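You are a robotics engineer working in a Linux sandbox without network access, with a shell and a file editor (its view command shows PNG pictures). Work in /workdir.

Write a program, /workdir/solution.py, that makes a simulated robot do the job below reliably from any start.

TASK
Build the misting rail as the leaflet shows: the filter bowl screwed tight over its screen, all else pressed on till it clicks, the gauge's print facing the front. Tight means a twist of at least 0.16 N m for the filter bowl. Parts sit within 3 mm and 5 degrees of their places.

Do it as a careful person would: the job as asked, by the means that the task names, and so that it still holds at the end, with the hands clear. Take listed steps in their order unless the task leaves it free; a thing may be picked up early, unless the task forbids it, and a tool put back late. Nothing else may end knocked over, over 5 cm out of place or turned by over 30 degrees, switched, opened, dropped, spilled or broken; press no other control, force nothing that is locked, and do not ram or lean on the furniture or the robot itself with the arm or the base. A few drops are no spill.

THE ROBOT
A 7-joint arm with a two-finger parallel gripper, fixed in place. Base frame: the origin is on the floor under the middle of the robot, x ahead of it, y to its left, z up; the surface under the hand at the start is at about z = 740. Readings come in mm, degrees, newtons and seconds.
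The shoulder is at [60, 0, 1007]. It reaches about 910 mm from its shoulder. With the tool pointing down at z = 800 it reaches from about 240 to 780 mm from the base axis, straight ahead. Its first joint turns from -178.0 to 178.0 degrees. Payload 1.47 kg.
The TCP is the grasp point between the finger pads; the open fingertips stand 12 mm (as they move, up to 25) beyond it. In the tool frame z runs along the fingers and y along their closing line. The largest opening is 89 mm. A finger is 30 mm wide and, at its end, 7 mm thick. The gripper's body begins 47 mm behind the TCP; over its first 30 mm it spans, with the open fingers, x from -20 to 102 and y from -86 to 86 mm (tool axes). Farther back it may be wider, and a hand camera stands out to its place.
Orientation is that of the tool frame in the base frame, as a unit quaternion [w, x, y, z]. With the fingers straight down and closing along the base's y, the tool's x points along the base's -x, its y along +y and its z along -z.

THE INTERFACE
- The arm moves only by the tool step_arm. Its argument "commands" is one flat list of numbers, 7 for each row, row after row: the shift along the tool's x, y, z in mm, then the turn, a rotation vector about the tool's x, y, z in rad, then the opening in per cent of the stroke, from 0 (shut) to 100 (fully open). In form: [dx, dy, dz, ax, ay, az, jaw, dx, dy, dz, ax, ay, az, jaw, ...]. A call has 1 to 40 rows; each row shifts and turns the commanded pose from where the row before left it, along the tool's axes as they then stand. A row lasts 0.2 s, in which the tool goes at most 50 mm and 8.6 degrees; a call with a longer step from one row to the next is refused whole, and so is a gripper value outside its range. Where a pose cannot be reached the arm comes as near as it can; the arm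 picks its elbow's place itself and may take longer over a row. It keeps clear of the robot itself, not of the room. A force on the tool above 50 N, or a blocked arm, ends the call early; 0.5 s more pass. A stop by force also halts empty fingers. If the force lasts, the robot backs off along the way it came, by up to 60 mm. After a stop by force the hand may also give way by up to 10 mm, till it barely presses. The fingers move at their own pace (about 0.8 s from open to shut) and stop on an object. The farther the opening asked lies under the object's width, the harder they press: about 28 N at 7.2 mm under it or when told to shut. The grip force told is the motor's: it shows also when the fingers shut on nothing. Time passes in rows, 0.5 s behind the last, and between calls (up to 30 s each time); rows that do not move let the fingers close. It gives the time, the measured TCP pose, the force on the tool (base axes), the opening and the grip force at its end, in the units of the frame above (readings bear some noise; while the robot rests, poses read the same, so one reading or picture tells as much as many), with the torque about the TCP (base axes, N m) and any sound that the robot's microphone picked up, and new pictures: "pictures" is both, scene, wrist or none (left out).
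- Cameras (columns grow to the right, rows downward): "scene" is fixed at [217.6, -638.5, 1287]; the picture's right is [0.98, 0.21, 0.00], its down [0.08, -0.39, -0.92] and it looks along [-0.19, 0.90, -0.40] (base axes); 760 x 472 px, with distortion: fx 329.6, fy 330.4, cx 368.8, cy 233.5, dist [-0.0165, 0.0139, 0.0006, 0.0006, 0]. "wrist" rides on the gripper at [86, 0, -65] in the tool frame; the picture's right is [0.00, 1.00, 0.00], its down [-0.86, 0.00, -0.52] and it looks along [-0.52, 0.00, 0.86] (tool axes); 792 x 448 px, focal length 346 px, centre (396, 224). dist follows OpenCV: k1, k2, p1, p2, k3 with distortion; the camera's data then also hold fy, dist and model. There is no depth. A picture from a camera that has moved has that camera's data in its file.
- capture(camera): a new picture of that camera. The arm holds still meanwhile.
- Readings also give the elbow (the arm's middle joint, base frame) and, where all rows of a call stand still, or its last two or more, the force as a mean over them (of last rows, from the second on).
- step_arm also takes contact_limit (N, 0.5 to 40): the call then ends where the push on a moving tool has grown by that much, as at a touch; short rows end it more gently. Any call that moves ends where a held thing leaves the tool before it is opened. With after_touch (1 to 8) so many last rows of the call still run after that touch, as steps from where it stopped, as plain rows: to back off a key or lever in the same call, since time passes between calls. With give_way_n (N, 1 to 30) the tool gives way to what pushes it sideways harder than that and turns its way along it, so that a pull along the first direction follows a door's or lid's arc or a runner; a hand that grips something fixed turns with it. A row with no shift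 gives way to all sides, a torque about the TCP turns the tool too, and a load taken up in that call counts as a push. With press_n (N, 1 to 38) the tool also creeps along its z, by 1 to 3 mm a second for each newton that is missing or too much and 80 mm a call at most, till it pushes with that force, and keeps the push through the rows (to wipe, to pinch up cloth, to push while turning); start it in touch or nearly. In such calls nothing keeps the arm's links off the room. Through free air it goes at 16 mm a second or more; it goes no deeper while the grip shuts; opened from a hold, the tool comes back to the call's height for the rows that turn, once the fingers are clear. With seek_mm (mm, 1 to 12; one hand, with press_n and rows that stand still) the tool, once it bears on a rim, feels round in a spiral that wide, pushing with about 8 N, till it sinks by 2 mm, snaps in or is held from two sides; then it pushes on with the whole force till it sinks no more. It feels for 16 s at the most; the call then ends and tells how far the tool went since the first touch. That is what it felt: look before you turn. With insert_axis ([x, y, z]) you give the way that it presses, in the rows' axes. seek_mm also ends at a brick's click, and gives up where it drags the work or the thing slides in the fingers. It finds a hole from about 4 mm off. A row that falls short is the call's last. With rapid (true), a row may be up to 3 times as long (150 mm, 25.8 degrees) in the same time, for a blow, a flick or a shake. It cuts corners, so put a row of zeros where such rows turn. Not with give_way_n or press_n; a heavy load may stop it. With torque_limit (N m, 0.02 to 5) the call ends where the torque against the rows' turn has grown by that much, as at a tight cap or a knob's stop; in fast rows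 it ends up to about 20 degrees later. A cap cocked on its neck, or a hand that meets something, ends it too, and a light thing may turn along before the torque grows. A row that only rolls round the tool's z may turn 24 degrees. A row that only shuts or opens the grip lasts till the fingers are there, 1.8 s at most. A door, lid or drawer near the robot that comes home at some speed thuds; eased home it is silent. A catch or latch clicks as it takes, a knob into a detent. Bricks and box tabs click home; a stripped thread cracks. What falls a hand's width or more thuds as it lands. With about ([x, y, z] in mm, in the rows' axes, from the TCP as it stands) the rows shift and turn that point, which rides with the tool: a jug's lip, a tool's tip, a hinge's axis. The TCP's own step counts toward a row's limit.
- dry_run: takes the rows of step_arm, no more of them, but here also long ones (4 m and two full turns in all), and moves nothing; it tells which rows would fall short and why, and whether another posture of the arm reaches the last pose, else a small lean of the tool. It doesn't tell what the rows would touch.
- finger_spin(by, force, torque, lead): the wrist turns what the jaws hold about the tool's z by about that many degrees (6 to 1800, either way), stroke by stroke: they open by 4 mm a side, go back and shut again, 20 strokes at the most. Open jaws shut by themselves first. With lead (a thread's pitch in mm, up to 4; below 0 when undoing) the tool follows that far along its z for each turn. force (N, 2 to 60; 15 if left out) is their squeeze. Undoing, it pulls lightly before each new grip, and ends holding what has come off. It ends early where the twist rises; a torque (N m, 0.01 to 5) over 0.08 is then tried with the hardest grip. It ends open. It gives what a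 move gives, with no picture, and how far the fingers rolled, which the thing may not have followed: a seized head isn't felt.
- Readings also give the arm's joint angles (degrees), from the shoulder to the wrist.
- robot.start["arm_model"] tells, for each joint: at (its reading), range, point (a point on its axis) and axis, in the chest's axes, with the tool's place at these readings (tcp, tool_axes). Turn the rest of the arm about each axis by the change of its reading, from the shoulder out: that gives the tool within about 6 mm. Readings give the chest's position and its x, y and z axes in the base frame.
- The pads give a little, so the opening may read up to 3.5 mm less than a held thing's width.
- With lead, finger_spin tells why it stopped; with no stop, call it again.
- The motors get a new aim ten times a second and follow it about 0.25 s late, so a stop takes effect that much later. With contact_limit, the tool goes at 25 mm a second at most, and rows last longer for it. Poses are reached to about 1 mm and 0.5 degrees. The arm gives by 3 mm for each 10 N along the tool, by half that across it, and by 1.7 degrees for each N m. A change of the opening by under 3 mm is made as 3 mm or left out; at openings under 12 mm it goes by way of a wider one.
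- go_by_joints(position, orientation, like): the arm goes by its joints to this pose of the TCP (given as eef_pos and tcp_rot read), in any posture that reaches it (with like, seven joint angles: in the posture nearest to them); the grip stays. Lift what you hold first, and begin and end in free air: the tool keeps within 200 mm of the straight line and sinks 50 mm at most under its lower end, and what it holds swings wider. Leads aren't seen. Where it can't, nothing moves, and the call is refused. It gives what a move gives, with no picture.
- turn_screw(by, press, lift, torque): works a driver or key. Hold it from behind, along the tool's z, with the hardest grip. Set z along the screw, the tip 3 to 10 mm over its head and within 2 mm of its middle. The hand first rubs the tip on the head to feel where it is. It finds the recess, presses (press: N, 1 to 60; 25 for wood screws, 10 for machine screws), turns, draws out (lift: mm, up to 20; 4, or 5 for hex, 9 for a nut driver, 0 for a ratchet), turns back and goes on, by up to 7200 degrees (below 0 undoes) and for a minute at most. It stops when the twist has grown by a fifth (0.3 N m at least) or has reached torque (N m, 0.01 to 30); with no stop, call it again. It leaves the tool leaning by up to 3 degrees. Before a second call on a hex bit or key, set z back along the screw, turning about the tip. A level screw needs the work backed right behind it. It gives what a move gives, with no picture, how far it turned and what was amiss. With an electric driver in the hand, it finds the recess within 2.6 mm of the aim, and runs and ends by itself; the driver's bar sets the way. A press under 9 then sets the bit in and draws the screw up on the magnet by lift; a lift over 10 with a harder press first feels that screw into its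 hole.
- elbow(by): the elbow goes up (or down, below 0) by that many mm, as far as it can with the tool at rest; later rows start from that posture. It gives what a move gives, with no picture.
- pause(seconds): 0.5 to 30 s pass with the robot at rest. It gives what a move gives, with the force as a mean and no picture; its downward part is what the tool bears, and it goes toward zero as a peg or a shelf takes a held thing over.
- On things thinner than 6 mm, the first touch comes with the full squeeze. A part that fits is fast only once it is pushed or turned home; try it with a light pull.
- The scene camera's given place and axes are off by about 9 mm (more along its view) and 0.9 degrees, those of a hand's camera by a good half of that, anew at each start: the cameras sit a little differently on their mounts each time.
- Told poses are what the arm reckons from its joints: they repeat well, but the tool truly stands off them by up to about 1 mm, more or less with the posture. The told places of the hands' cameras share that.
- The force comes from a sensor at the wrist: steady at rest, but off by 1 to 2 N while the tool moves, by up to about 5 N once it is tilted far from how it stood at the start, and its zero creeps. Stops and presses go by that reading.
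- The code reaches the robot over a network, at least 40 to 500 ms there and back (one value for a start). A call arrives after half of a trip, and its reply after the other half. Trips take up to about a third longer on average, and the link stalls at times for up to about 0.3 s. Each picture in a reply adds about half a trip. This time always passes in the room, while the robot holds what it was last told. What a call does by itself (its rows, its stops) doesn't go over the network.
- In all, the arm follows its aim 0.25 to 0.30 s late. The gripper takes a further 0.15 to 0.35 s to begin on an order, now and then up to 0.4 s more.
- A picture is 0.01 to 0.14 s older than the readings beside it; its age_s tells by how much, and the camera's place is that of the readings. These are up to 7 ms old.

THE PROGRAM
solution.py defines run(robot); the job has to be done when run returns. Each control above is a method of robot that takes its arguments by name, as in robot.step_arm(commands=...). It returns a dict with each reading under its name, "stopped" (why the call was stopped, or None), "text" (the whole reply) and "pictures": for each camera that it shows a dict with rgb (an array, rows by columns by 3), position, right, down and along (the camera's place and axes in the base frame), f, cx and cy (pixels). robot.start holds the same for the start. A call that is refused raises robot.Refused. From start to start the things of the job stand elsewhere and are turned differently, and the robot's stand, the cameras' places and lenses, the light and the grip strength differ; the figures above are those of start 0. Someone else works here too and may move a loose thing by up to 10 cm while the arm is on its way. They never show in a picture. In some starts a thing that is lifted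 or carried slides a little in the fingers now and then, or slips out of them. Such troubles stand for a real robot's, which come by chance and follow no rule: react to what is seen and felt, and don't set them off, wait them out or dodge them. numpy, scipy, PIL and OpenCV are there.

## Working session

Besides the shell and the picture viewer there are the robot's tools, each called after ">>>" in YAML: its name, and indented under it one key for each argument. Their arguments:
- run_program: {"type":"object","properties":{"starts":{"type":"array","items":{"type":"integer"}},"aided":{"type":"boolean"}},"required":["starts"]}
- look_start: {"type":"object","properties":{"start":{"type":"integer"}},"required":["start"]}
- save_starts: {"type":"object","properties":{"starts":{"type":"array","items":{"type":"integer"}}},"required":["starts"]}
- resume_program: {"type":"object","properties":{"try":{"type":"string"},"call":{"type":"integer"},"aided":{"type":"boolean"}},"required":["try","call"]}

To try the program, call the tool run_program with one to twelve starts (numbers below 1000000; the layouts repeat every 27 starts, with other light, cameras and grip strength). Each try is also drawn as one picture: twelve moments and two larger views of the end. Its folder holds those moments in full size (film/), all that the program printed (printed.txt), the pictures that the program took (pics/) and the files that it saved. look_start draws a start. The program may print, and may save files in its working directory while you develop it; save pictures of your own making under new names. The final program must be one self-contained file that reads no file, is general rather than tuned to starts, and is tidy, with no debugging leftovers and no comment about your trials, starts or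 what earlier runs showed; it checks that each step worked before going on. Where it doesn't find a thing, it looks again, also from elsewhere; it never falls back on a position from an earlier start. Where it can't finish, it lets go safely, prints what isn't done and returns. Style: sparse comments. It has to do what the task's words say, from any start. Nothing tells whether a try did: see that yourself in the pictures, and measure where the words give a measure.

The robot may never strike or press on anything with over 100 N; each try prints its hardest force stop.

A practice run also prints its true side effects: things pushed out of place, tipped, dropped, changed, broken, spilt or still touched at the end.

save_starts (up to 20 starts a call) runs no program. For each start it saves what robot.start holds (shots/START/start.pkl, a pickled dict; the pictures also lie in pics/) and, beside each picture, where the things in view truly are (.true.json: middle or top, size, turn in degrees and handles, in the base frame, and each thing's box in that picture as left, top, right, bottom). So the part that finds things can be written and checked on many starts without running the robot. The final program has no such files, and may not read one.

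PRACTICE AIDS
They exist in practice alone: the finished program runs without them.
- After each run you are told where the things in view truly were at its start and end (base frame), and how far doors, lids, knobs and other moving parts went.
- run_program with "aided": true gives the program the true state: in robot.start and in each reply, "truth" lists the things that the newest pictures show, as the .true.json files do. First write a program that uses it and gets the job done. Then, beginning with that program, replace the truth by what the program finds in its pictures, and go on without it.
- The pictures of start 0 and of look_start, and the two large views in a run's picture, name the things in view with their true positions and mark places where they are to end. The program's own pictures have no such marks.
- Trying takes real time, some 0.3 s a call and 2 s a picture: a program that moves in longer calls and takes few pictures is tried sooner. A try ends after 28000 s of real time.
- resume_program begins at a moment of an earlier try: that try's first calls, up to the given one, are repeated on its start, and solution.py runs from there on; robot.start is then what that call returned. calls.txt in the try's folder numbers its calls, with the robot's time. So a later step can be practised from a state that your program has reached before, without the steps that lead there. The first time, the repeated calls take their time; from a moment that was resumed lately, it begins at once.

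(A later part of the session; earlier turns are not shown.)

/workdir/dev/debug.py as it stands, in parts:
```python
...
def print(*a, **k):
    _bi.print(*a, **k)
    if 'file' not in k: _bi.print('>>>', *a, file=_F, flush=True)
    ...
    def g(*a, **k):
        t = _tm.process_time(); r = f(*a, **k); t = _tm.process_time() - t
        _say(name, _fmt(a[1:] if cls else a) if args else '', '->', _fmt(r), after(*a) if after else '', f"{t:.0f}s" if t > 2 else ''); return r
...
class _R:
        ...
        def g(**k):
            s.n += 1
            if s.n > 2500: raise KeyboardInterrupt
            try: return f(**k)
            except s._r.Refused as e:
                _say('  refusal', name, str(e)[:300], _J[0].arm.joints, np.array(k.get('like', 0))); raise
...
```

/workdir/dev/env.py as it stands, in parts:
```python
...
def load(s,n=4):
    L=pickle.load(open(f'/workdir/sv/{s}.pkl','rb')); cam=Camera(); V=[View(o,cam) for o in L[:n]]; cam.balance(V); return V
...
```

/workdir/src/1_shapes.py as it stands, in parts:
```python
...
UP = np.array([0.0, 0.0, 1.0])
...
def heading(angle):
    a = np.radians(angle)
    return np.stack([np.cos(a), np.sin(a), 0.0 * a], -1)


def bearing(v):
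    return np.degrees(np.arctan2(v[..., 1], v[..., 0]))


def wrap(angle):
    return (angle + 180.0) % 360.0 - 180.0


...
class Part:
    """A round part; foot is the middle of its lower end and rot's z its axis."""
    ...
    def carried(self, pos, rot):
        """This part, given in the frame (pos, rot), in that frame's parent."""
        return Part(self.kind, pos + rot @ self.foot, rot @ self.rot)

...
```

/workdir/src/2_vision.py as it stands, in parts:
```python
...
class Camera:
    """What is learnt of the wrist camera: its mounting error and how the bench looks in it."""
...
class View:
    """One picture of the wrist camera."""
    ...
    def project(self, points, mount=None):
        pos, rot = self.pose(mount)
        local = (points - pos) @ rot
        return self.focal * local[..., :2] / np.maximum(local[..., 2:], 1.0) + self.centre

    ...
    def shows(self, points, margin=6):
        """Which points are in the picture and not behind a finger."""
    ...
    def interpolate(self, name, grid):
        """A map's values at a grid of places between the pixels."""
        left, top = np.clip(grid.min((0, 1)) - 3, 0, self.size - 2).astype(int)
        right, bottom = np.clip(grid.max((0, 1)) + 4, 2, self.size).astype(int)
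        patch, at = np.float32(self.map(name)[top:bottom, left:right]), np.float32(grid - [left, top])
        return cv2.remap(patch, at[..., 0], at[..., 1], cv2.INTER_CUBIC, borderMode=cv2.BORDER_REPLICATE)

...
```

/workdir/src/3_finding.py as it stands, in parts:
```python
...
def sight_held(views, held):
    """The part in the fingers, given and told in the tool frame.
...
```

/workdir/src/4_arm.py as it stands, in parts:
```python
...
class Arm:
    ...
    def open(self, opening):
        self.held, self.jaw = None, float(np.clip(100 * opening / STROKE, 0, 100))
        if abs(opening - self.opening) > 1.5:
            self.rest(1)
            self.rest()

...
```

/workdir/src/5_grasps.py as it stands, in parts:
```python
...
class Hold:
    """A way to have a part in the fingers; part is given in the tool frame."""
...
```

```bash
cd /workdir && cat > dev/t10.py <<'E'
exec(open('/workdir/dev/env.py').read())
def mk(e,cam=None):
    e=dict(e); w=dict(e['pictures']['wrist']); w['rgb']=cv2.imdecode(w['rgb'],1); e['pictures']={'wrist':w}
    if cam is None: cam=Camera(); cam.mount=e['dev']['mount'].copy(); cam.bench=e['dev']['bench']
    return View(e,cam)
E
cat > /tmp/t.py <<'E'
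exec(open('/workdir/dev/t10.py').read())
for r,i,e in pickle.load(open('/tmp/gh.pkl','rb')):
    v=mk(e); held=sight_held([v],Part(*e['dev']['held'])); g=held.carried(v.tool_pos,v.tool_rot)
    angles=np.arange(0,360,.5)
    def ring(radii):
        pts=g.foot+(radii[:,None,None]*heading(angles)+30*UP)@g.rot.T
        return v.interpolate('tone',v.project(pts)).mean(0), v.shows(pts).all(0)
    n,sn=ring(np.arange(4,11.5,.5)); t,st=ring(np.arange(13.8,16.3,.4))
    needle=n[:,1]; ticks=-t[:,0]
    needle=ndimage.gaussian_filter1d(needle-np.median(needle),4,mode='wrap')
    ticks=ndimage.gaussian_filter1d(ticks,2,mode='wrap')-ndimage.gaussian_filter1d(ticks,16,mode='wrap')
    scale=sum(np.roll(ticks,round(-2*k)) for k in np.arange(-45,226,22.5))
    near=abs(wrap(angles))<11.3; a=wrap(angles[near][scale[near].argmax()])
    other=needle[abs(wrap(angles-angles[needle.argmax()]))>15].max()
    T=[t for t in e.get('truth',[]) if t['name']=='pressure gauge']
    print(r[:3],r[9:],i,f"ln{Hold(held,0).lean:.0f} ndl {needle.max():.2f}/{other:.2f}@{wrap(angles[needle.argmax()]-225):.0f} tk {scale[near].max():.2f}@{a:.1f} vis {st.mean():.1f}", f"T {wrap(T[0]['yaw']-bearing(g.rot[:,0])):.1f}" if T else '',end=' | ')
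E
python /tmp/t.py
```

```text
027 11 34 ln0 ndl 0.34/0.01@-0 tk 3.77@0.0 vis 1.0 T -0.3 | 027 12 35 ln-0 ndl 0.37/0.01@-1 tk 3.86@0.0 vis 1.0 T 0.1 | 027 13 37 ln15 ndl 0.39/0.00@0 tk 2.70@0.0 vis 1.0 T -0.7 | 027 13 38 ln15 ndl 0.39/0.00@0 tk 2.74@0.0 vis 1.0 T -0.7 | 027 14 35 ln-0 ndl 0.54/0.01@0 tk 5.00@-0.5 vis 1.0 T -0.1 | 027 15 31 ln0 ndl 0.56/0.01@0 tk 5.00@0.5 vis 1.0 T 0.1 | 027 16 48 ln0 ndl 0.30/0.02@7 tk 3.00@7.5 vis 1.0 T 6.9 | 028 17 31 ln-0 ndl 0.59/0.01@1 tk 5.07@-0.5 vis 1.0 T -0.5 | 028 18 34 ln0 ndl 0.29/0.01@0 tk 4.22@0.5 vis 1.0 T 0.9 | 028 19 47 ln-0 ndl 0.01/0.01@-157 tk 1.36@-0.5 vis 1.0 T -0.1 | 028 19 54 ln-0 ndl 0.01/0.01@0 tk 1.35@0.5 vis 1.0 T -0.2 | 028 19 61 ln-0 ndl 0.01/0.01@-140 tk 1.47@0.0 vis 1.0 T 0.3 | 028 19 68 ln0 ndl 0.01/0.00@-141 tk 1.35@0.0 vis 1.0 T -0.1 | 028 19 75 ln-0 ndl 0.01/0.01@-142 tk 1.43@-0.5 vis 1.0 T 0.1 | 028 19 82 ln0 ndl 0.01/0.00@0 tk 1.55@0.0 vis 1.0 T 0.1 | 028 19 89 ln-0 ndl 0.01/0.01@0 tk 1.52@-0.5 vis 1.0 T -0.1 | 028 20 39 ln0 ndl 0.31/0.01@0 tk 2.83@0.0 vis 1.0 T -0.0 | 028 22 40 ln-0 ndl 0.43/0.01@-0 tk 4.08@0.0 vis 1.0 T 0.1 | 028 23 32 ln0 ndl 0.37/0.00@1 tk 3.89@0.0 vis 1.0 T -0.4 | 029 19 32 ln0 ndl 0.00/0.00@-140 tk 1.39@0.0 vis 1.0 T 0.7 | 029 24 31 ln-0 ndl 0.29/0.01@-0 tk 2.85@0.0 vis 1.0 T -0.4 | 029 25 48 ln-0 ndl 0.36/0.01@-6 tk 3.60@-6.5 vis 1.0 T -6.8 | 029 26 32 ln-1 ndl 0.42/0.01@-1 tk 4.75@0.5 vis 1.0 T 0.2 | 029 3 33 ln0 ndl 0.49/0.01@0 tk 5.85@0.0 vis 1.0 T 0.3 | 029 35 37 ln0 ndl 0.31/0.00@0 tk 3.12@0.0 vis 1.0 T -0.2 | 031 100 32 ln0 ndl 0.02/0.01@-1 tk 1.96@0.0 vis 1.0  | 031 101 38 ln-0 ndl 0.45/0.01@0 tk 4.20@0.0 vis 1.0  | 031 102 41 ln0 ndl 0.31/0.01@0 tk 4.04@0.0 vis 1.0  | 031 103 38 ln0 ndl 0.40/0.01@0 tk 4.54@0.0 vis 1.0  | 031 104 34 ln0 ndl 0.30/0.01@1 tk 3.04@0.0 vis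 1.0  | 031 104 35 ln0 ndl 0.30/0.01@1 tk 3.04@0.5 vis 1.0  | 031 105 31 ln-0 ndl 0.55/0.01@-0 tk 5.33@0.0 vis 1.0  | 032 0 33 ln-0 ndl 0.44/0.01@0 tk 4.33@0.0 vis 1.0 T -0.3 | 032 18 34 ln0 ndl 0.34/0.01@-1 tk 4.45@0.0 vis 1.0 T 0.1 | 032 4 30 ln0 ndl 0.42/0.00@-1 tk 4.19@0.0 vis 1.0 T 0.1 | 032 4 31 ln0 ndl 0.43/0.01@-2 tk 4.01@0.0 vis 1.0 T 0.1 | 032 8 37 ln0 ndl 0.50/0.01@0 tk 5.98@0.0 vis 1.0 T 0.4 | 036 0 48 ln0 ndl 0.45/0.01@-4 tk 4.21@-5.0 vis 1.0 T -5.3 | 036 18 34 ln0 ndl 0.27/0.01@0 tk 4.05@1.5 vis 1.0 T 1.3 | 036 4 30 ln0 ndl 0.42/0.01@-2 tk 3.94@0.0 vis 1.0 T 0.2 | 036 8 33 ln0 ndl 0.52/0.01@-0 tk 5.89@0.0 vis 1.0 T 0.6 | 037 18 35 ln0 ndl 0.32/0.01@4 tk 3.42@0.5 vis 1.0 T 0.8 | 037 19 32 ln0 ndl 0.01/0.01@0 tk 1.36@0.0 vis 1.0 T 0.4 | 037 2 46 ln0 ndl 0.66/0.03@2 tk 6.87@0.0 vis 1.0 T -0.3 | 037 4 36 ln0 ndl 0.42/0.01@-2 tk 3.84@0.0 vis 1.0 T -0.5 | 038 13 32 ln15 ndl 0.39/0.00@-1 tk 2.68@-0.5 vis 1.0 T -1.3 | 038 13 33 ln15 ndl 0.39/0.00@-0 tk 2.70@-0.5 vis 1.0 T -1.3 | 038 19 32 ln-0 ndl 0.01/0.01@-143 tk 1.38@0.0 vis 1.0 T 0.4 | 038 2 31 ln-0 ndl 0.67/0.02@0 tk 6.61@-0.5 vis 1.0 T -0.1 | 038 3 29 ln-0 ndl 0.57/0.01@0 tk 6.13@0.0 vis 1.0 T -0.1 | 039 19 32 ln-0 ndl 0.01/0.00@-134 tk 1.30@-0.5 vis 1.0 T -0.2 | 039 22 45 ln-0 ndl 0.37/0.01@-2 tk 2.76@0.0 vis 1.0 T 0.2 | 039 7 34 ln0 ndl 0.54/0.01@0 tk 4.30@0.0 vis 1.0 T 0.2 | 040 11 50 ln0 ndl 0.35/0.01@-0 tk 3.78@0.0 vis 1.0  | 040 15 39 ln-0 ndl 0.57/0.01@0 tk 5.23@0.5 vis 1.0  | 040 2 48 ln0 ndl 0.66/0.02@0 tk 7.22@0.0 vis 1.0  | 040 24 60 ln-0 ndl 0.30/0.01@-1 tk 2.78@-0.5 vis 1.0  | 040 8 50 ln0 ndl 0.52/0.01@-0 tk 6.05@0.0 vis 1.0  | 041 11 43 ln-0 ndl 0.36/0.01@0 tk 3.70@0.5 vis 1.0 T -0.3 | 041 2 31 ln0 ndl 0.64/0.02@1 tk 7.12@-0.5 vis 1.0 T -0.3 | 041 22 38 ln-0 ndl 0.47/0.01@-2 tk 3.73@-0.5 vis 1.0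 T -0.3 | 041 9 36 ln-0 ndl 0.42/0.01@-0 tk 4.20@0.5 vis 1.0 T 0.7 | 044 200 34 ln-0 ndl 0.52/0.01@-0 tk 4.78@0.0 vis 1.0  | 044 201 35 ln0 ndl 0.17/0.00@2 tk 2.97@-0.5 vis 1.0  | 044 203 35 ln-0 ndl 0.41/0.02@2 tk 3.92@0.5 vis 1.0  | 044 204 38 ln0 ndl 0.55/0.01@-0 tk 5.10@-0.5 vis 1.0  | 044 204 39 ln0 ndl 0.55/0.01@-0 tk 5.16@-0.5 vis 1.0  | 044 205 29 ln0 ndl 0.54/0.01@0 tk 5.12@0.0 vis 1.0  | 045 204 85 ln0 ndl 0.57/0.01@-0 tk 5.44@0.0 vis 1.0 T -0.0 | 045 205 71 ln0 ndl 0.53/0.01@1 tk 4.70@0.5 vis 1.0 T 0.1 | 045 3 75 ln-0 ndl 0.48/0.01@6 tk 5.96@6.0 vis 1.0 T 6.0 | 046 206 31 ln-0 ndl 0.36/0.01@0 tk 3.01@0.0 vis 1.0  | 046 207 34 ln-0 ndl 0.55/0.01@1 tk 5.71@0.0 vis 1.0  | 046 208 56 ln-0 ndl 0.04/0.01@-0 tk 1.96@-0.5 vis 1.0  | 046 209 39 ln0 ndl 0.41/0.02@-0 tk 4.20@-0.5 vis 1.0  | 046 210 43 ln15 ndl 0.73/0.01@0 tk 6.10@0.0 vis 1.0  | 046 210 44 ln15 ndl 0.71/0.01@0 tk 6.05@0.0 vis 1.0  | 046 211 38 ln0 ndl 0.46/0.01@0 tk 5.34@-0.5 vis 1.0  | 046 212 32 ln-0 ndl 0.41/0.01@1 tk 6.03@0.0 vis 1.0  | 047 213 38 ln-0 ndl 0.66/0.01@0 tk 7.85@0.0 vis 1.0  | 047 214 33 ln0 ndl 0.45/0.01@0 tk 4.83@0.0 vis 1.0  | 047 215 32 ln0 ndl 0.32/0.02@-0 tk 2.27@3.0 vis 1.0  | 047 216 33 ln-0 ndl 0.41/0.01@-0 tk 3.59@0.0 vis 1.0  | 047 217 55 ln-0 ndl 0.38/0.01@0 tk 3.46@-0.5 vis 1.0  | 047 218 31 ln0 ndl 0.50/0.01@-2 tk 4.37@0.0 vis 1.0  | 047 219 43 ln0 ndl 0.57/0.02@-1 tk 6.43@0.0 vis 1.0  | 049 221 36 ln0 ndl 0.52/0.02@0 tk 4.70@0.5 vis 1.0  | 049 222 37 ln-0 ndl 0.39/0.01@-0 tk 4.26@0.0 vis 1.0  | 049 223 35 ln-0 ndl 0.40/0.02@-2 tk 4.40@0.0 vis 1.0  | 049 224 35 ln0 ndl 0.66/0.02@0 tk 6.51@0.0 vis 1.0  | 049 225 38 ln0 ndl 0.45/0.00@-0 tk 4.66@0.5 vis 1.0  | 049 235 41 ln1 ndl 0.03/0.00@-6 tk 1.69@-6.0 vis 1.0  | 049 235 42 ln1 ndl 0.03/0.00@-6 tk 1.59@-6.0 vis 1.0  | 
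```

```bash
cd /workdir && wc -l src/*.py && cat src/3_finding.py
```

```text
   299 src/1_shapes.py
   280 src/2_vision.py
   363 src/3_finding.py
   283 src/4_arm.py
   116 src/5_grasps.py
   232 src/6_bench.py
   578 src/7_job.py
  2151 total


# How steeply a part's axis rises when it has tipped over onto two of its rims.
TIPPED = {'valve wheel': 27.0, 'pressure gauge': 36.0, 'orange nozzle': -44.0, 'blue nozzle': -44.0}


class Ground:
    """Views merged into maps of a level plane."""

    CELL, REACH = 3.0, 960.0

    def __init__(self, views, height, screens=()):
        line = np.arange(-self.REACH, self.REACH, self.CELL)
        self.points = np.stack([*np.meshgrid(line, line, indexing='ij'), np.full((len(line),) * 2, height)], -1)
        flat = self.points.reshape(-1, 3)
        inside = np.flatnonzero((norm(flat[:, :2]) < self.REACH) & (norm(flat[:, :2]) > 240))
        self.lookups, count = [], np.zeros(len(flat))
        for view in views:
            pixels = view.project(flat[inside])
            near = ((pixels > 0) & (pixels < view.size)).all(1) & (norm(flat[inside] - view.pose()[0]) < 800)
            cells, pixels = inside[near], pixels[near]
            shown = view.shows(flat[cells]) & (view.pick(silhouette(view, screens), pixels) == 0)
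            self.lookups.append((view, np.int32(cells[shown]), np.int16(np.rint(pixels[shown]))))
            count[cells[shown]] += 1
        self.count = count.reshape(self.points.shape[:2])

    def merged(self, name):
        total = np.zeros(self.count.size, np.float32)
        for view, cells, pixels in self.lookups:
            total[cells] += view.sample(name, pixels)
        return total.reshape(self.count.shape) / np.maximum(self.count, 1)

    def blobs(self, level, size, least, most):
        """The middles of the strongest blobs of about that size."""
        spread = size / self.CELL / 3
        response = cv2.GaussianBlur(level, (0, 0), spread) - cv2.GaussianBlur(level, (0, 0), 2.5 * spread)
        peaks = (response == ndimage.maximum_filter(response, 5)) & (response > least)
        return self.points[peaks][np.argsort(-response[peaks])[:most]]


def silhouette(view, blocks):
    mask = np.zeros(view.size[::-1], np.uint8)
    pos, rot = view.pose()
    for block in blocks:
        corners = block.corners()
        points = np.vstack([np.linspace(a, b, 6) for a, b in itertools.combinations(corners, 2)])
        points = points[(points - pos) @ rot[:, 2] > 30]
        if len(points) > 2:
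            cv2.fillConvexPoly(mask, cv2.convexHull(np.int32(view.project(points))), 1)
    return mask


def agreement(views, leaflet):
    """How well the views agree on what is printed on the leaflet's face (0 to 1)."""
    across, up = np.meshgrid(np.arange(-200.0, 200.0, 4.0), np.arange(10.0, 290.0, 4.0))
    points = leaflet.origin + np.stack([across, 0 * up, up], -1) @ leaflet.rot.T
    prints = []
    for view in views:
        grey = view.sample('smooth', view.project(points)).mean(2)
        detail = np.tanh((cv2.GaussianBlur(grey, (0, 0), 1.5) - cv2.GaussianBlur(grey, (0, 0), 5)) / 4)
        prints.append((detail * view.shows(points)).ravel())
    prints, pairs = np.array(prints), np.triu_indices(len(views), 1)
    product, power = prints @ prints.T, (prints * prints) @ (prints != 0).T
    return product[pairs].sum() / (np.sqrt(power * power.T)[pairs].sum() + 1e-6)


def find_leaflets(views):
    """The standing leaflets, from printed features that two views share."""
    sift, features, points = cv2.SIFT_create(contrastThreshold=0.02), [], [np.zeros((0, 3))]
    for view in views:
        keys, codes = sift.detectAndCompute(np.uint8(np.clip(view.map('smooth').mean(2), 0, 255)), None)
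        if len(keys) > 2:
            features.append((view.pose()[0], unit(view.rays(np.array([k.pt for k in keys]))), codes))
    for (a, rays_a, codes_a), (b, rays_b, codes_b) in itertools.combinations(features, 2):
        if not 60 < norm(a - b) < 330:
            continue
        pairs = np.array([(m.queryIdx, m.trainIdx) for m, n in cv2.BFMatcher().knnMatch(codes_a, codes_b, k=2)
                          if m.distance < 0.75 * n.distance], int).reshape(-1, 2)
        ray_a, ray_b = rays_a[pairs[:, 0]], rays_b[pairs[:, 1]]
        across = np.cross(ray_a, ray_b)
        square = (across * across).sum(1) + 1e-9
        on_a = a + ray_a * ((np.cross(b - a, ray_b) * across).sum(1) / square)[:, None]
        on_b = b + ray_b * ((np.cross(b - a, ray_a) * across).sum(1) / square)[:, None]
        points.append((on_a + on_b)[(norm(on_a - on_b) < 8) & (square > 0.02)] / 2)
    points = np.vstack(points)
    points = points[(points[:, 2] > BENCH + 10) & (points[:, 2] < BENCH + 280) & (norm(points[:, :2]) < 1250)]
    points = np.unique(np.round(points / 8), axis=0) * 8

    leaflets = []
    while len(points) > 25 and len(leaflets) < 3:
        best = (0,)
        for yaw in range(0, 360, 2):
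            rot = turn(yaw * UP) @ turn([-27.0, 0.0, 0.0])
            local = (points - BENCH * UP) @ rot
            votes, xs, ys = np.histogram2d(local[:, 0], local[:, 1], (np.arange(-1300, 1300, 20), np.arange(200, 1300, 4)))
            votes = cv2.boxFilter(votes, -1, (5, 21), normalize=False, borderType=cv2.BORDER_CONSTANT)
            i, j = np.unravel_index(votes.argmax(), votes.shape)
            if votes[i, j] > best[0]:
                best = votes[i, j], rot, local, (abs(local[:, 0] - xs[i] - 10) < 215) & (abs(local[:, 1] - ys[j] - 2) < 12)
        if best[0] < 25:
            break
        _, rot, local, on = best
        slope = np.polyfit(local[on, 0], local[on, 1], 1)[0]
        rot = turn(np.degrees(slope) / rot[2, 2] * UP) @ rot
        local = (points - BENCH * UP) @ rot
        left, right = np.percentile(local[on, 0], (0.5, 99.5))
        half = 210 + max(420 - (right - left), 0) / 2
        face = np.median(local[on, 1])
        origin = BENCH * UP + rot @ [(left + right) / 2, face, -face * rot[2, 1] / rot[2, 2]]
        leaflet = Block(origin, rot, (-half, -3, 0), (half, 12, 300))
        stand = Block(origin, turn(bearing(rot[:, 0]) * UP), (-half, 50, 0), (half, 195, 100))
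        large = np.ptp(points[on, 2]) > 70 and right - left > 150
        if large and agreement(views, leaflet) > (0.55 if leaflets else 0.3):
            leaflets.append((leaflet, stand))
        points = points[leaflet.distance(points) > 40]
    return [block for pair in leaflets for block in pair]


def find_rail(views, leaflets):
    """The manifold, roughly: a dark head with a row of brass specks."""
    ground = Ground(views, RAIL_TOP + 7, leaflets)
    yaws, along = np.arange(0.0, 360.0, 1.5), np.array(STATIONS[1:]) - STATIONS[0]
    along = np.r_[along, along - 21]
    best = (0.0,)
    for head in ground.blobs(ground.merged('odd') * ground.merged('dark'), 26, 0.03, 25):
        spots = head + heading(yaws)[:, None] * along[:, None]
        total, count = np.zeros(spots.shape[:2]), np.full(spots.shape[:2], 0.5)
        for view in views:
            shown = view.shows(spots)
            total += shown * view.sample('speck', view.project(spots))
            count += shown
        mean = total / count
        merit = np.sqrt((mean[:, :6] - mean[:, 6:]).clip(0)).mean(1) ** 2
        if merit.max() > best[0]:
            best = merit.max(), head, yaws[merit.argmax()]
    if best[0] < 0.2:
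        return None
    return Rail(*(best[1] - STATIONS[0] * heading(best[2]))[:2], best[2])


def align_rail(views, rail, marks, reach, calibrate=False):
    """Refines the manifold's pose from the parts that stand on it, and the camera's mounting if asked."""
    camera, marks = views[0].camera, [mark.within(rail.origin, rail.rot) for mark in marks]
    spread = np.array([8, 8, 3] + ([6, 6, 6, 0.8, 0.8, 0.8] if calibrate else []))
    pose, mount, x = rail.pose, camera.mount, np.zeros(len(spread))

    def model(x):
        origin, rot = np.array([*(pose[:2] + x[:2]), RAIL_TOP]), turn((pose[2] + x[2]) * UP)
        return [mark.carried(origin, rot) for mark in marks], mount + (x[3:] if calibrate else 0)

    def errors(x):
        parts, eye = model(x)
        return np.concatenate([merit * (view.project(parts[i].middle, eye) - pixel)
                               for view, i, pixel, merit in sights] + [0.3 * x / spread])

    for search in (reach, 4):
        sights = []
        for view, (i, part) in itertools.product(views, enumerate(model(0 * x)[0])):
            merit, shift = match(view, part, search)
            if merit and merit > 0.3:
                sights.append((view, i, view.project(part.middle) + shift, merit))
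        if len(sights) < len(spread) or len({sight[1] for sight in sights}) < 3:
            return None
        x = least_squares(errors, 0 * x, loss='soft_l1', f_scale=3.0).x
        x = least_squares(errors, x, loss='cauchy', f_scale=0.7).x
        pose, mount = pose + x[:3], model(x)[1]
        camera.mount = mount
    x = fit(views, model, spread, (3, 2, 1.5))
    camera.mount = model(x)[1]
    return Rail(*(pose + x[:3]))


def nearest_views(views, part, screens, count=4):
    points = np.linspace(part.foot, part.foot + part.axis * part.shape.length, 4) + 4 * UP
    ranked = sorted(views, key=lambda view: norm(view.pose()[0] - part.middle))
    return list(itertools.islice((v for v in ranked if v.shows(points, 20).all()
                                  and unhidden(v, points, screens).mean() > 0.7), count))


def rate(views, part, screens=(), slack=1.5):
    merits = [match(view, part, slack, screens)[0] for view in views]
    merits = [merit for merit in merits if merit is not None]
    return np.mean(merits) if merits else 0.0


def rests(kind, spot, unusual):
    """The ways in which a part may rest on a spot; the kit comes in the usual ones."""
    upright, level = [UP], list(heading(np.arange(0.0, 360.0, 10 if 'riser' in kind else 20)))
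    if unusual:
        overturned = [-UP] if SHAPES[kind].radius > 15 else []
        tipped = [turn(TIPPED[kind] * np.cross(axis, UP)) @ axis for axis in level if kind in TIPPED]
        axes = upright + level + overturned + tipped
    else:
        axes = level if 'nozzle' in kind else upright + level if 'bowl' in kind else [] if 'riser' in kind else upright
    return [resting(kind, spot, axis, spot[2]) for axis in axes]


def propped(views, part, seen_in):
    """The part lifted and tilted, as where it lies on something, while it looks the same in one of the views."""
    ray = unit(seen_in.pose()[0] - part.middle)
    across = unit(np.cross(part.axis, ray))
    guesses = [part.nudged(lift * ray / ray[2], tilt * across)
               for lift in (0, 6, 12, 20, 28, 36) for tilt in (-40, -24, -12, 0, 12, 24, 40)]
    start = max(guesses, key=lambda guess: rate(views, guess, slack=3))

    def model(x):
        return [start.nudged(x[:3], x[3:])], None
    return model(fit(views, model, (5, 5, 5, 10, 10, 10), (5, 4, 3, 2)))[0][0]


def best_rest(views, poses, reach, screens, anyhow=False):
    """The pose that fits the views best once it is shifted and refined, and its merit."""
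    tries = []
    for view, pose in itertools.product(views[:2], poses):
        merit, shift = match(view, pose, reach)
        if merit and merit > 0.22:
            tries.append((merit, slid(view, pose, shift), view))
    tries = sorted(tries, key=lambda t: -t[0])[:12]
    likeliest = sorted((part for _, part, _ in tries), key=lambda part: -rate(views, part, slack=2.5))[:3]
    likeliest += [part.nudged(0.0, 180 * UP) for part in likeliest[:1] if abs(part.axis[2]) < 0.1]
    found = [settle(views, part, reaches=(4, 3, 2)) for part in likeliest]
    rated = [(rate(views, part, screens), part) for part in found]
    if anyhow and len(views) > 1:
        for part in (propped(views, part, view) for merit, part, view in tries[:4] if merit > 0.36):
            if part.lowest > BENCH - 5:
                doubt = 0.05 if gap_to(part, screens) < 3 else 0.2
                rated.append((rate(views, part, screens) - doubt, part.nudged(max(BENCH - part.lowest, 0) * UP)))
    return max(rated, key=lambda f: f[0], default=(0.0, None))


def find_strip(views, blocks):
    ground = Ground(views, PEG_FOOT, blocks)
    wood = cv2.morphologyEx(np.uint8(ground.merged('wood') > 0.3), cv2.MORPH_CLOSE, np.ones((7, 7)))
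    labels, count = ndimage.label(cv2.morphologyEx(wood, cv2.MORPH_OPEN, np.ones((3, 3))))
    strips = []
    for label in range(1, count + 1):
        centre, (long, wide), yaw = cv2.minAreaRect(np.float32(ground.points[labels == label, :2]))
        if abs(max(long, wide) - 182) < 22 and abs(min(long, wide) - 52) < 16:
            strips.append(Strip(centre, yaw + 90 * (wide > long)))
    return min(strips, key=lambda strip: norm(strip.board.origin), default=None)


def lone_spots(views, blocks, unusual):
    """Where something small and without colour may lie."""
    ground, spots = Ground(views, BENCH + 12, blocks), []
    tinted, wood = (0 * ground.count, ground.merged('wood')) if unusual else (ground.merged('tinted'), 0)
    plain = np.maximum(ground.merged('plain'), wood)
    for spot in ground.blobs(ground.merged('odd') * (1 - wood) * (ground.count >= min(2, len(views))), 22, 0.06, 60):
        away = norm(ground.points - spot)
        around = (away > 30) & (away < 55) & (ground.count > 0)
        if around.any() and plain[around].mean() > 0.5 and tinted[away < 10].mean() < 0.5:
            spots.append(spot)
    return spots


def find_parts(views, kinds, centre, radius, blocks, known, pegs, unusual=False, spots=None):
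    """Candidates (merit, part) of these kinds that stand apart from what is known, on likely spots or given ones."""
    screens, whole = blocks + known, Ground(views, BENCH + 12)
    risers = [resting(kind, peg, UP, PEG_FOOT) for peg in pegs for kind in kinds if 'riser' in kind]
    found = [best_rest(nearest_views(views, riser, screens), [riser], 12, screens) for riser in risers]

    @functools.cache
    def likely(colour):
        blobs = whole.blobs(whole.merged(colour), 22, 0.06, 30) if colour else lone_spots(views, blocks, unusual)
        return [blob - 12 * UP for blob in blobs]

    for kind in kinds:
        colour = next((c for c in ('red', 'orange', 'blue') if c in SHAPES[kind].colours), None)
        for spot in spots or likely(colour):
            above = spot + (21 if unusual else 12) * UP
            if norm(spot - centre) > radius or any(solid.distance(above) < 4 for solid in screens):
                continue
            if poses := rests(kind, spot, unusual):
                nearest = nearest_views(views, poses[0], screens)
                found.append(best_rest(nearest, poses, 6 + 0.35 * SHAPES[kind].length, screens, unusual))
    return [(merit, part) for merit, part in found
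            if part and all(solid.distance(part.middle) > 2 for solid in screens)]


class Clutter:
    """Whatever else stands about: the space, up from the bench, that no view shows to be empty."""

    CELL, REACH, LEVELS = 8.0, 1000.0, 15

    def __init__(self, views, known):
        line = np.arange(-self.REACH, self.REACH, self.CELL)
        cells = np.stack([*np.meshgrid(line, line, indexing='ij'), np.full((len(line),) * 2, BENCH)], -1)
        standing = (norm(cells[..., :2]) > 400) & (norm(cells[..., :2]) < self.REACH - 50)
        filled = np.zeros((*standing.shape, self.LEVELS + 3), bool)
        for level in range(1, self.LEVELS):
            points = cells[standing] + level * self.CELL * UP
            odd, count = np.zeros(len(points)), np.zeros(len(points))
            for view in views:
                shown = np.flatnonzero(view.shows(points) & (norm(points - view.pose()[0]) < 800))
                odd[shown] += view.sample('thing', view.project(points[shown]))
                count[shown] += 1
            solid = (odd >= 3) & (odd > 0.85 * count)
            solid[solid] = np.min([thing.distance(points[solid]) for thing in known], 0) > 16
            filled[standing, level:level + 3] |= solid[:, None]
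            standing[standing.copy()] = solid
            standing = ndimage.binary_dilation(standing, np.ones((3, 3)))
        self.field = ndimage.distance_transform_edt(~filled) * self.CELL - self.CELL / 2

    def distance(self, points):
        at = (points - [-self.REACH, -self.REACH, BENCH]) / self.CELL
        inside = np.clip(at, 0, np.array(self.field.shape) - 1)
        field = ndimage.map_coordinates(self.field, inside.reshape(-1, 3).T, order=1)
        return np.hypot(field.reshape(points.shape[:-1]).clip(0), norm(at - inside) * self.CELL)


def read_dial(views, gauge):
    """The gauge turned so that its x runs along the print, from the needle and the scale's ticks."""
    angles = np.arange(0.0, 360.0, 0.5)
    needle, ticks = np.zeros(len(angles)), np.zeros(len(angles))
    for view in views:
        def ring(radii):
            points = gauge.foot + (radii[:, None, None] * heading(angles) + 30 * UP) @ gauge.rot.T
            return view.interpolate('tone', view.project(points)).mean(0)
        needle += ring(np.arange(4.0, 11.5, 0.5))[:, 1]
        ticks -= ring(np.arange(13.8, 16.3, 0.4))[:, 0]
    needle = ndimage.gaussian_filter1d(needle - np.median(needle), 4, mode='wrap')
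    ticks = ndimage.gaussian_filter1d(ticks, 2, mode='wrap') - ndimage.gaussian_filter1d(ticks, 16, mode='wrap')
    if needle.max() < 0.08:
        raise Trouble("the gauge's print cannot be made out")
    scale = sum(np.roll(ticks, round(-2 * tick)) for tick in np.arange(-45, 226, 22.5))
    near = np.abs(wrap(angles + 225 - angles[needle.argmax()])) < 10
    return Part(gauge.kind, gauge.foot, gauge.rot @ turn(angles[near][scale[near].argmax()] * UP))


def sight(view, part, reach, screens):
    """The part near its expected place in a close view, and how well it fits there."""
    spins = (0,) if abs(part.axis[2]) > 0.9 else (0, -12, 12, -25, 25, 180, 168, 192)
    return best_rest([view], [part.nudged(0.0, spin * UP) for spin in spins], reach, screens)


def sight_held(views, held):
    """The part in the fingers, given and told in the tool frame.

    A picture tells little along the line of sight, so the part is only moved across it
    unless it has plainly slid or tipped.
    """
    views, closing = [view.from_tool() for view in views], np.array([0.0, 1.0, 0.0])
    ray = unit(held.middle - views[0].pose()[0])
    ways = np.array([closing, np.cross(closing, ray), ray])

    def refined(start, spread):
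        def moved(x):
            return start.nudged(x[:3] @ ways, x[3] * closing)
        return moved(fit(views, lambda x: ([moved(x)], None), spread, (2.5, 2, 1.5)))

    def worth(guess):
        change = np.abs([*ways @ (guess.middle - held.middle), norm(turn_between(held.rot, guess.rot))])
        return rate(views, guess) - change @ [0.02, 0.005, 0.008, 0.25 / held.shape.length]

    def shifted(start, reach):
        return max((slid(view, start, match(view, start, reach)[1], ways[:2]) for view in views), key=worth)

    steady = refined(shifted(held, 2), (1, 1, 1e-3, 1e-3))
    slips = [shifted(held.nudged(depth * ray, tip * closing), 10)
             for depth in (-4, 0, 4, 8) for tip in (-36, -24, -12, 0, 12, 24, 36)]
    slipped = max((refined(guess, (1, 1, 1, 2)) for guess in sorted(slips, key=worth)[-3:]), key=worth)
    best = slipped if worth(slipped) > worth(steady) + 0.05 else steady
    return best if rate(views, best) > 0.33 else held
```

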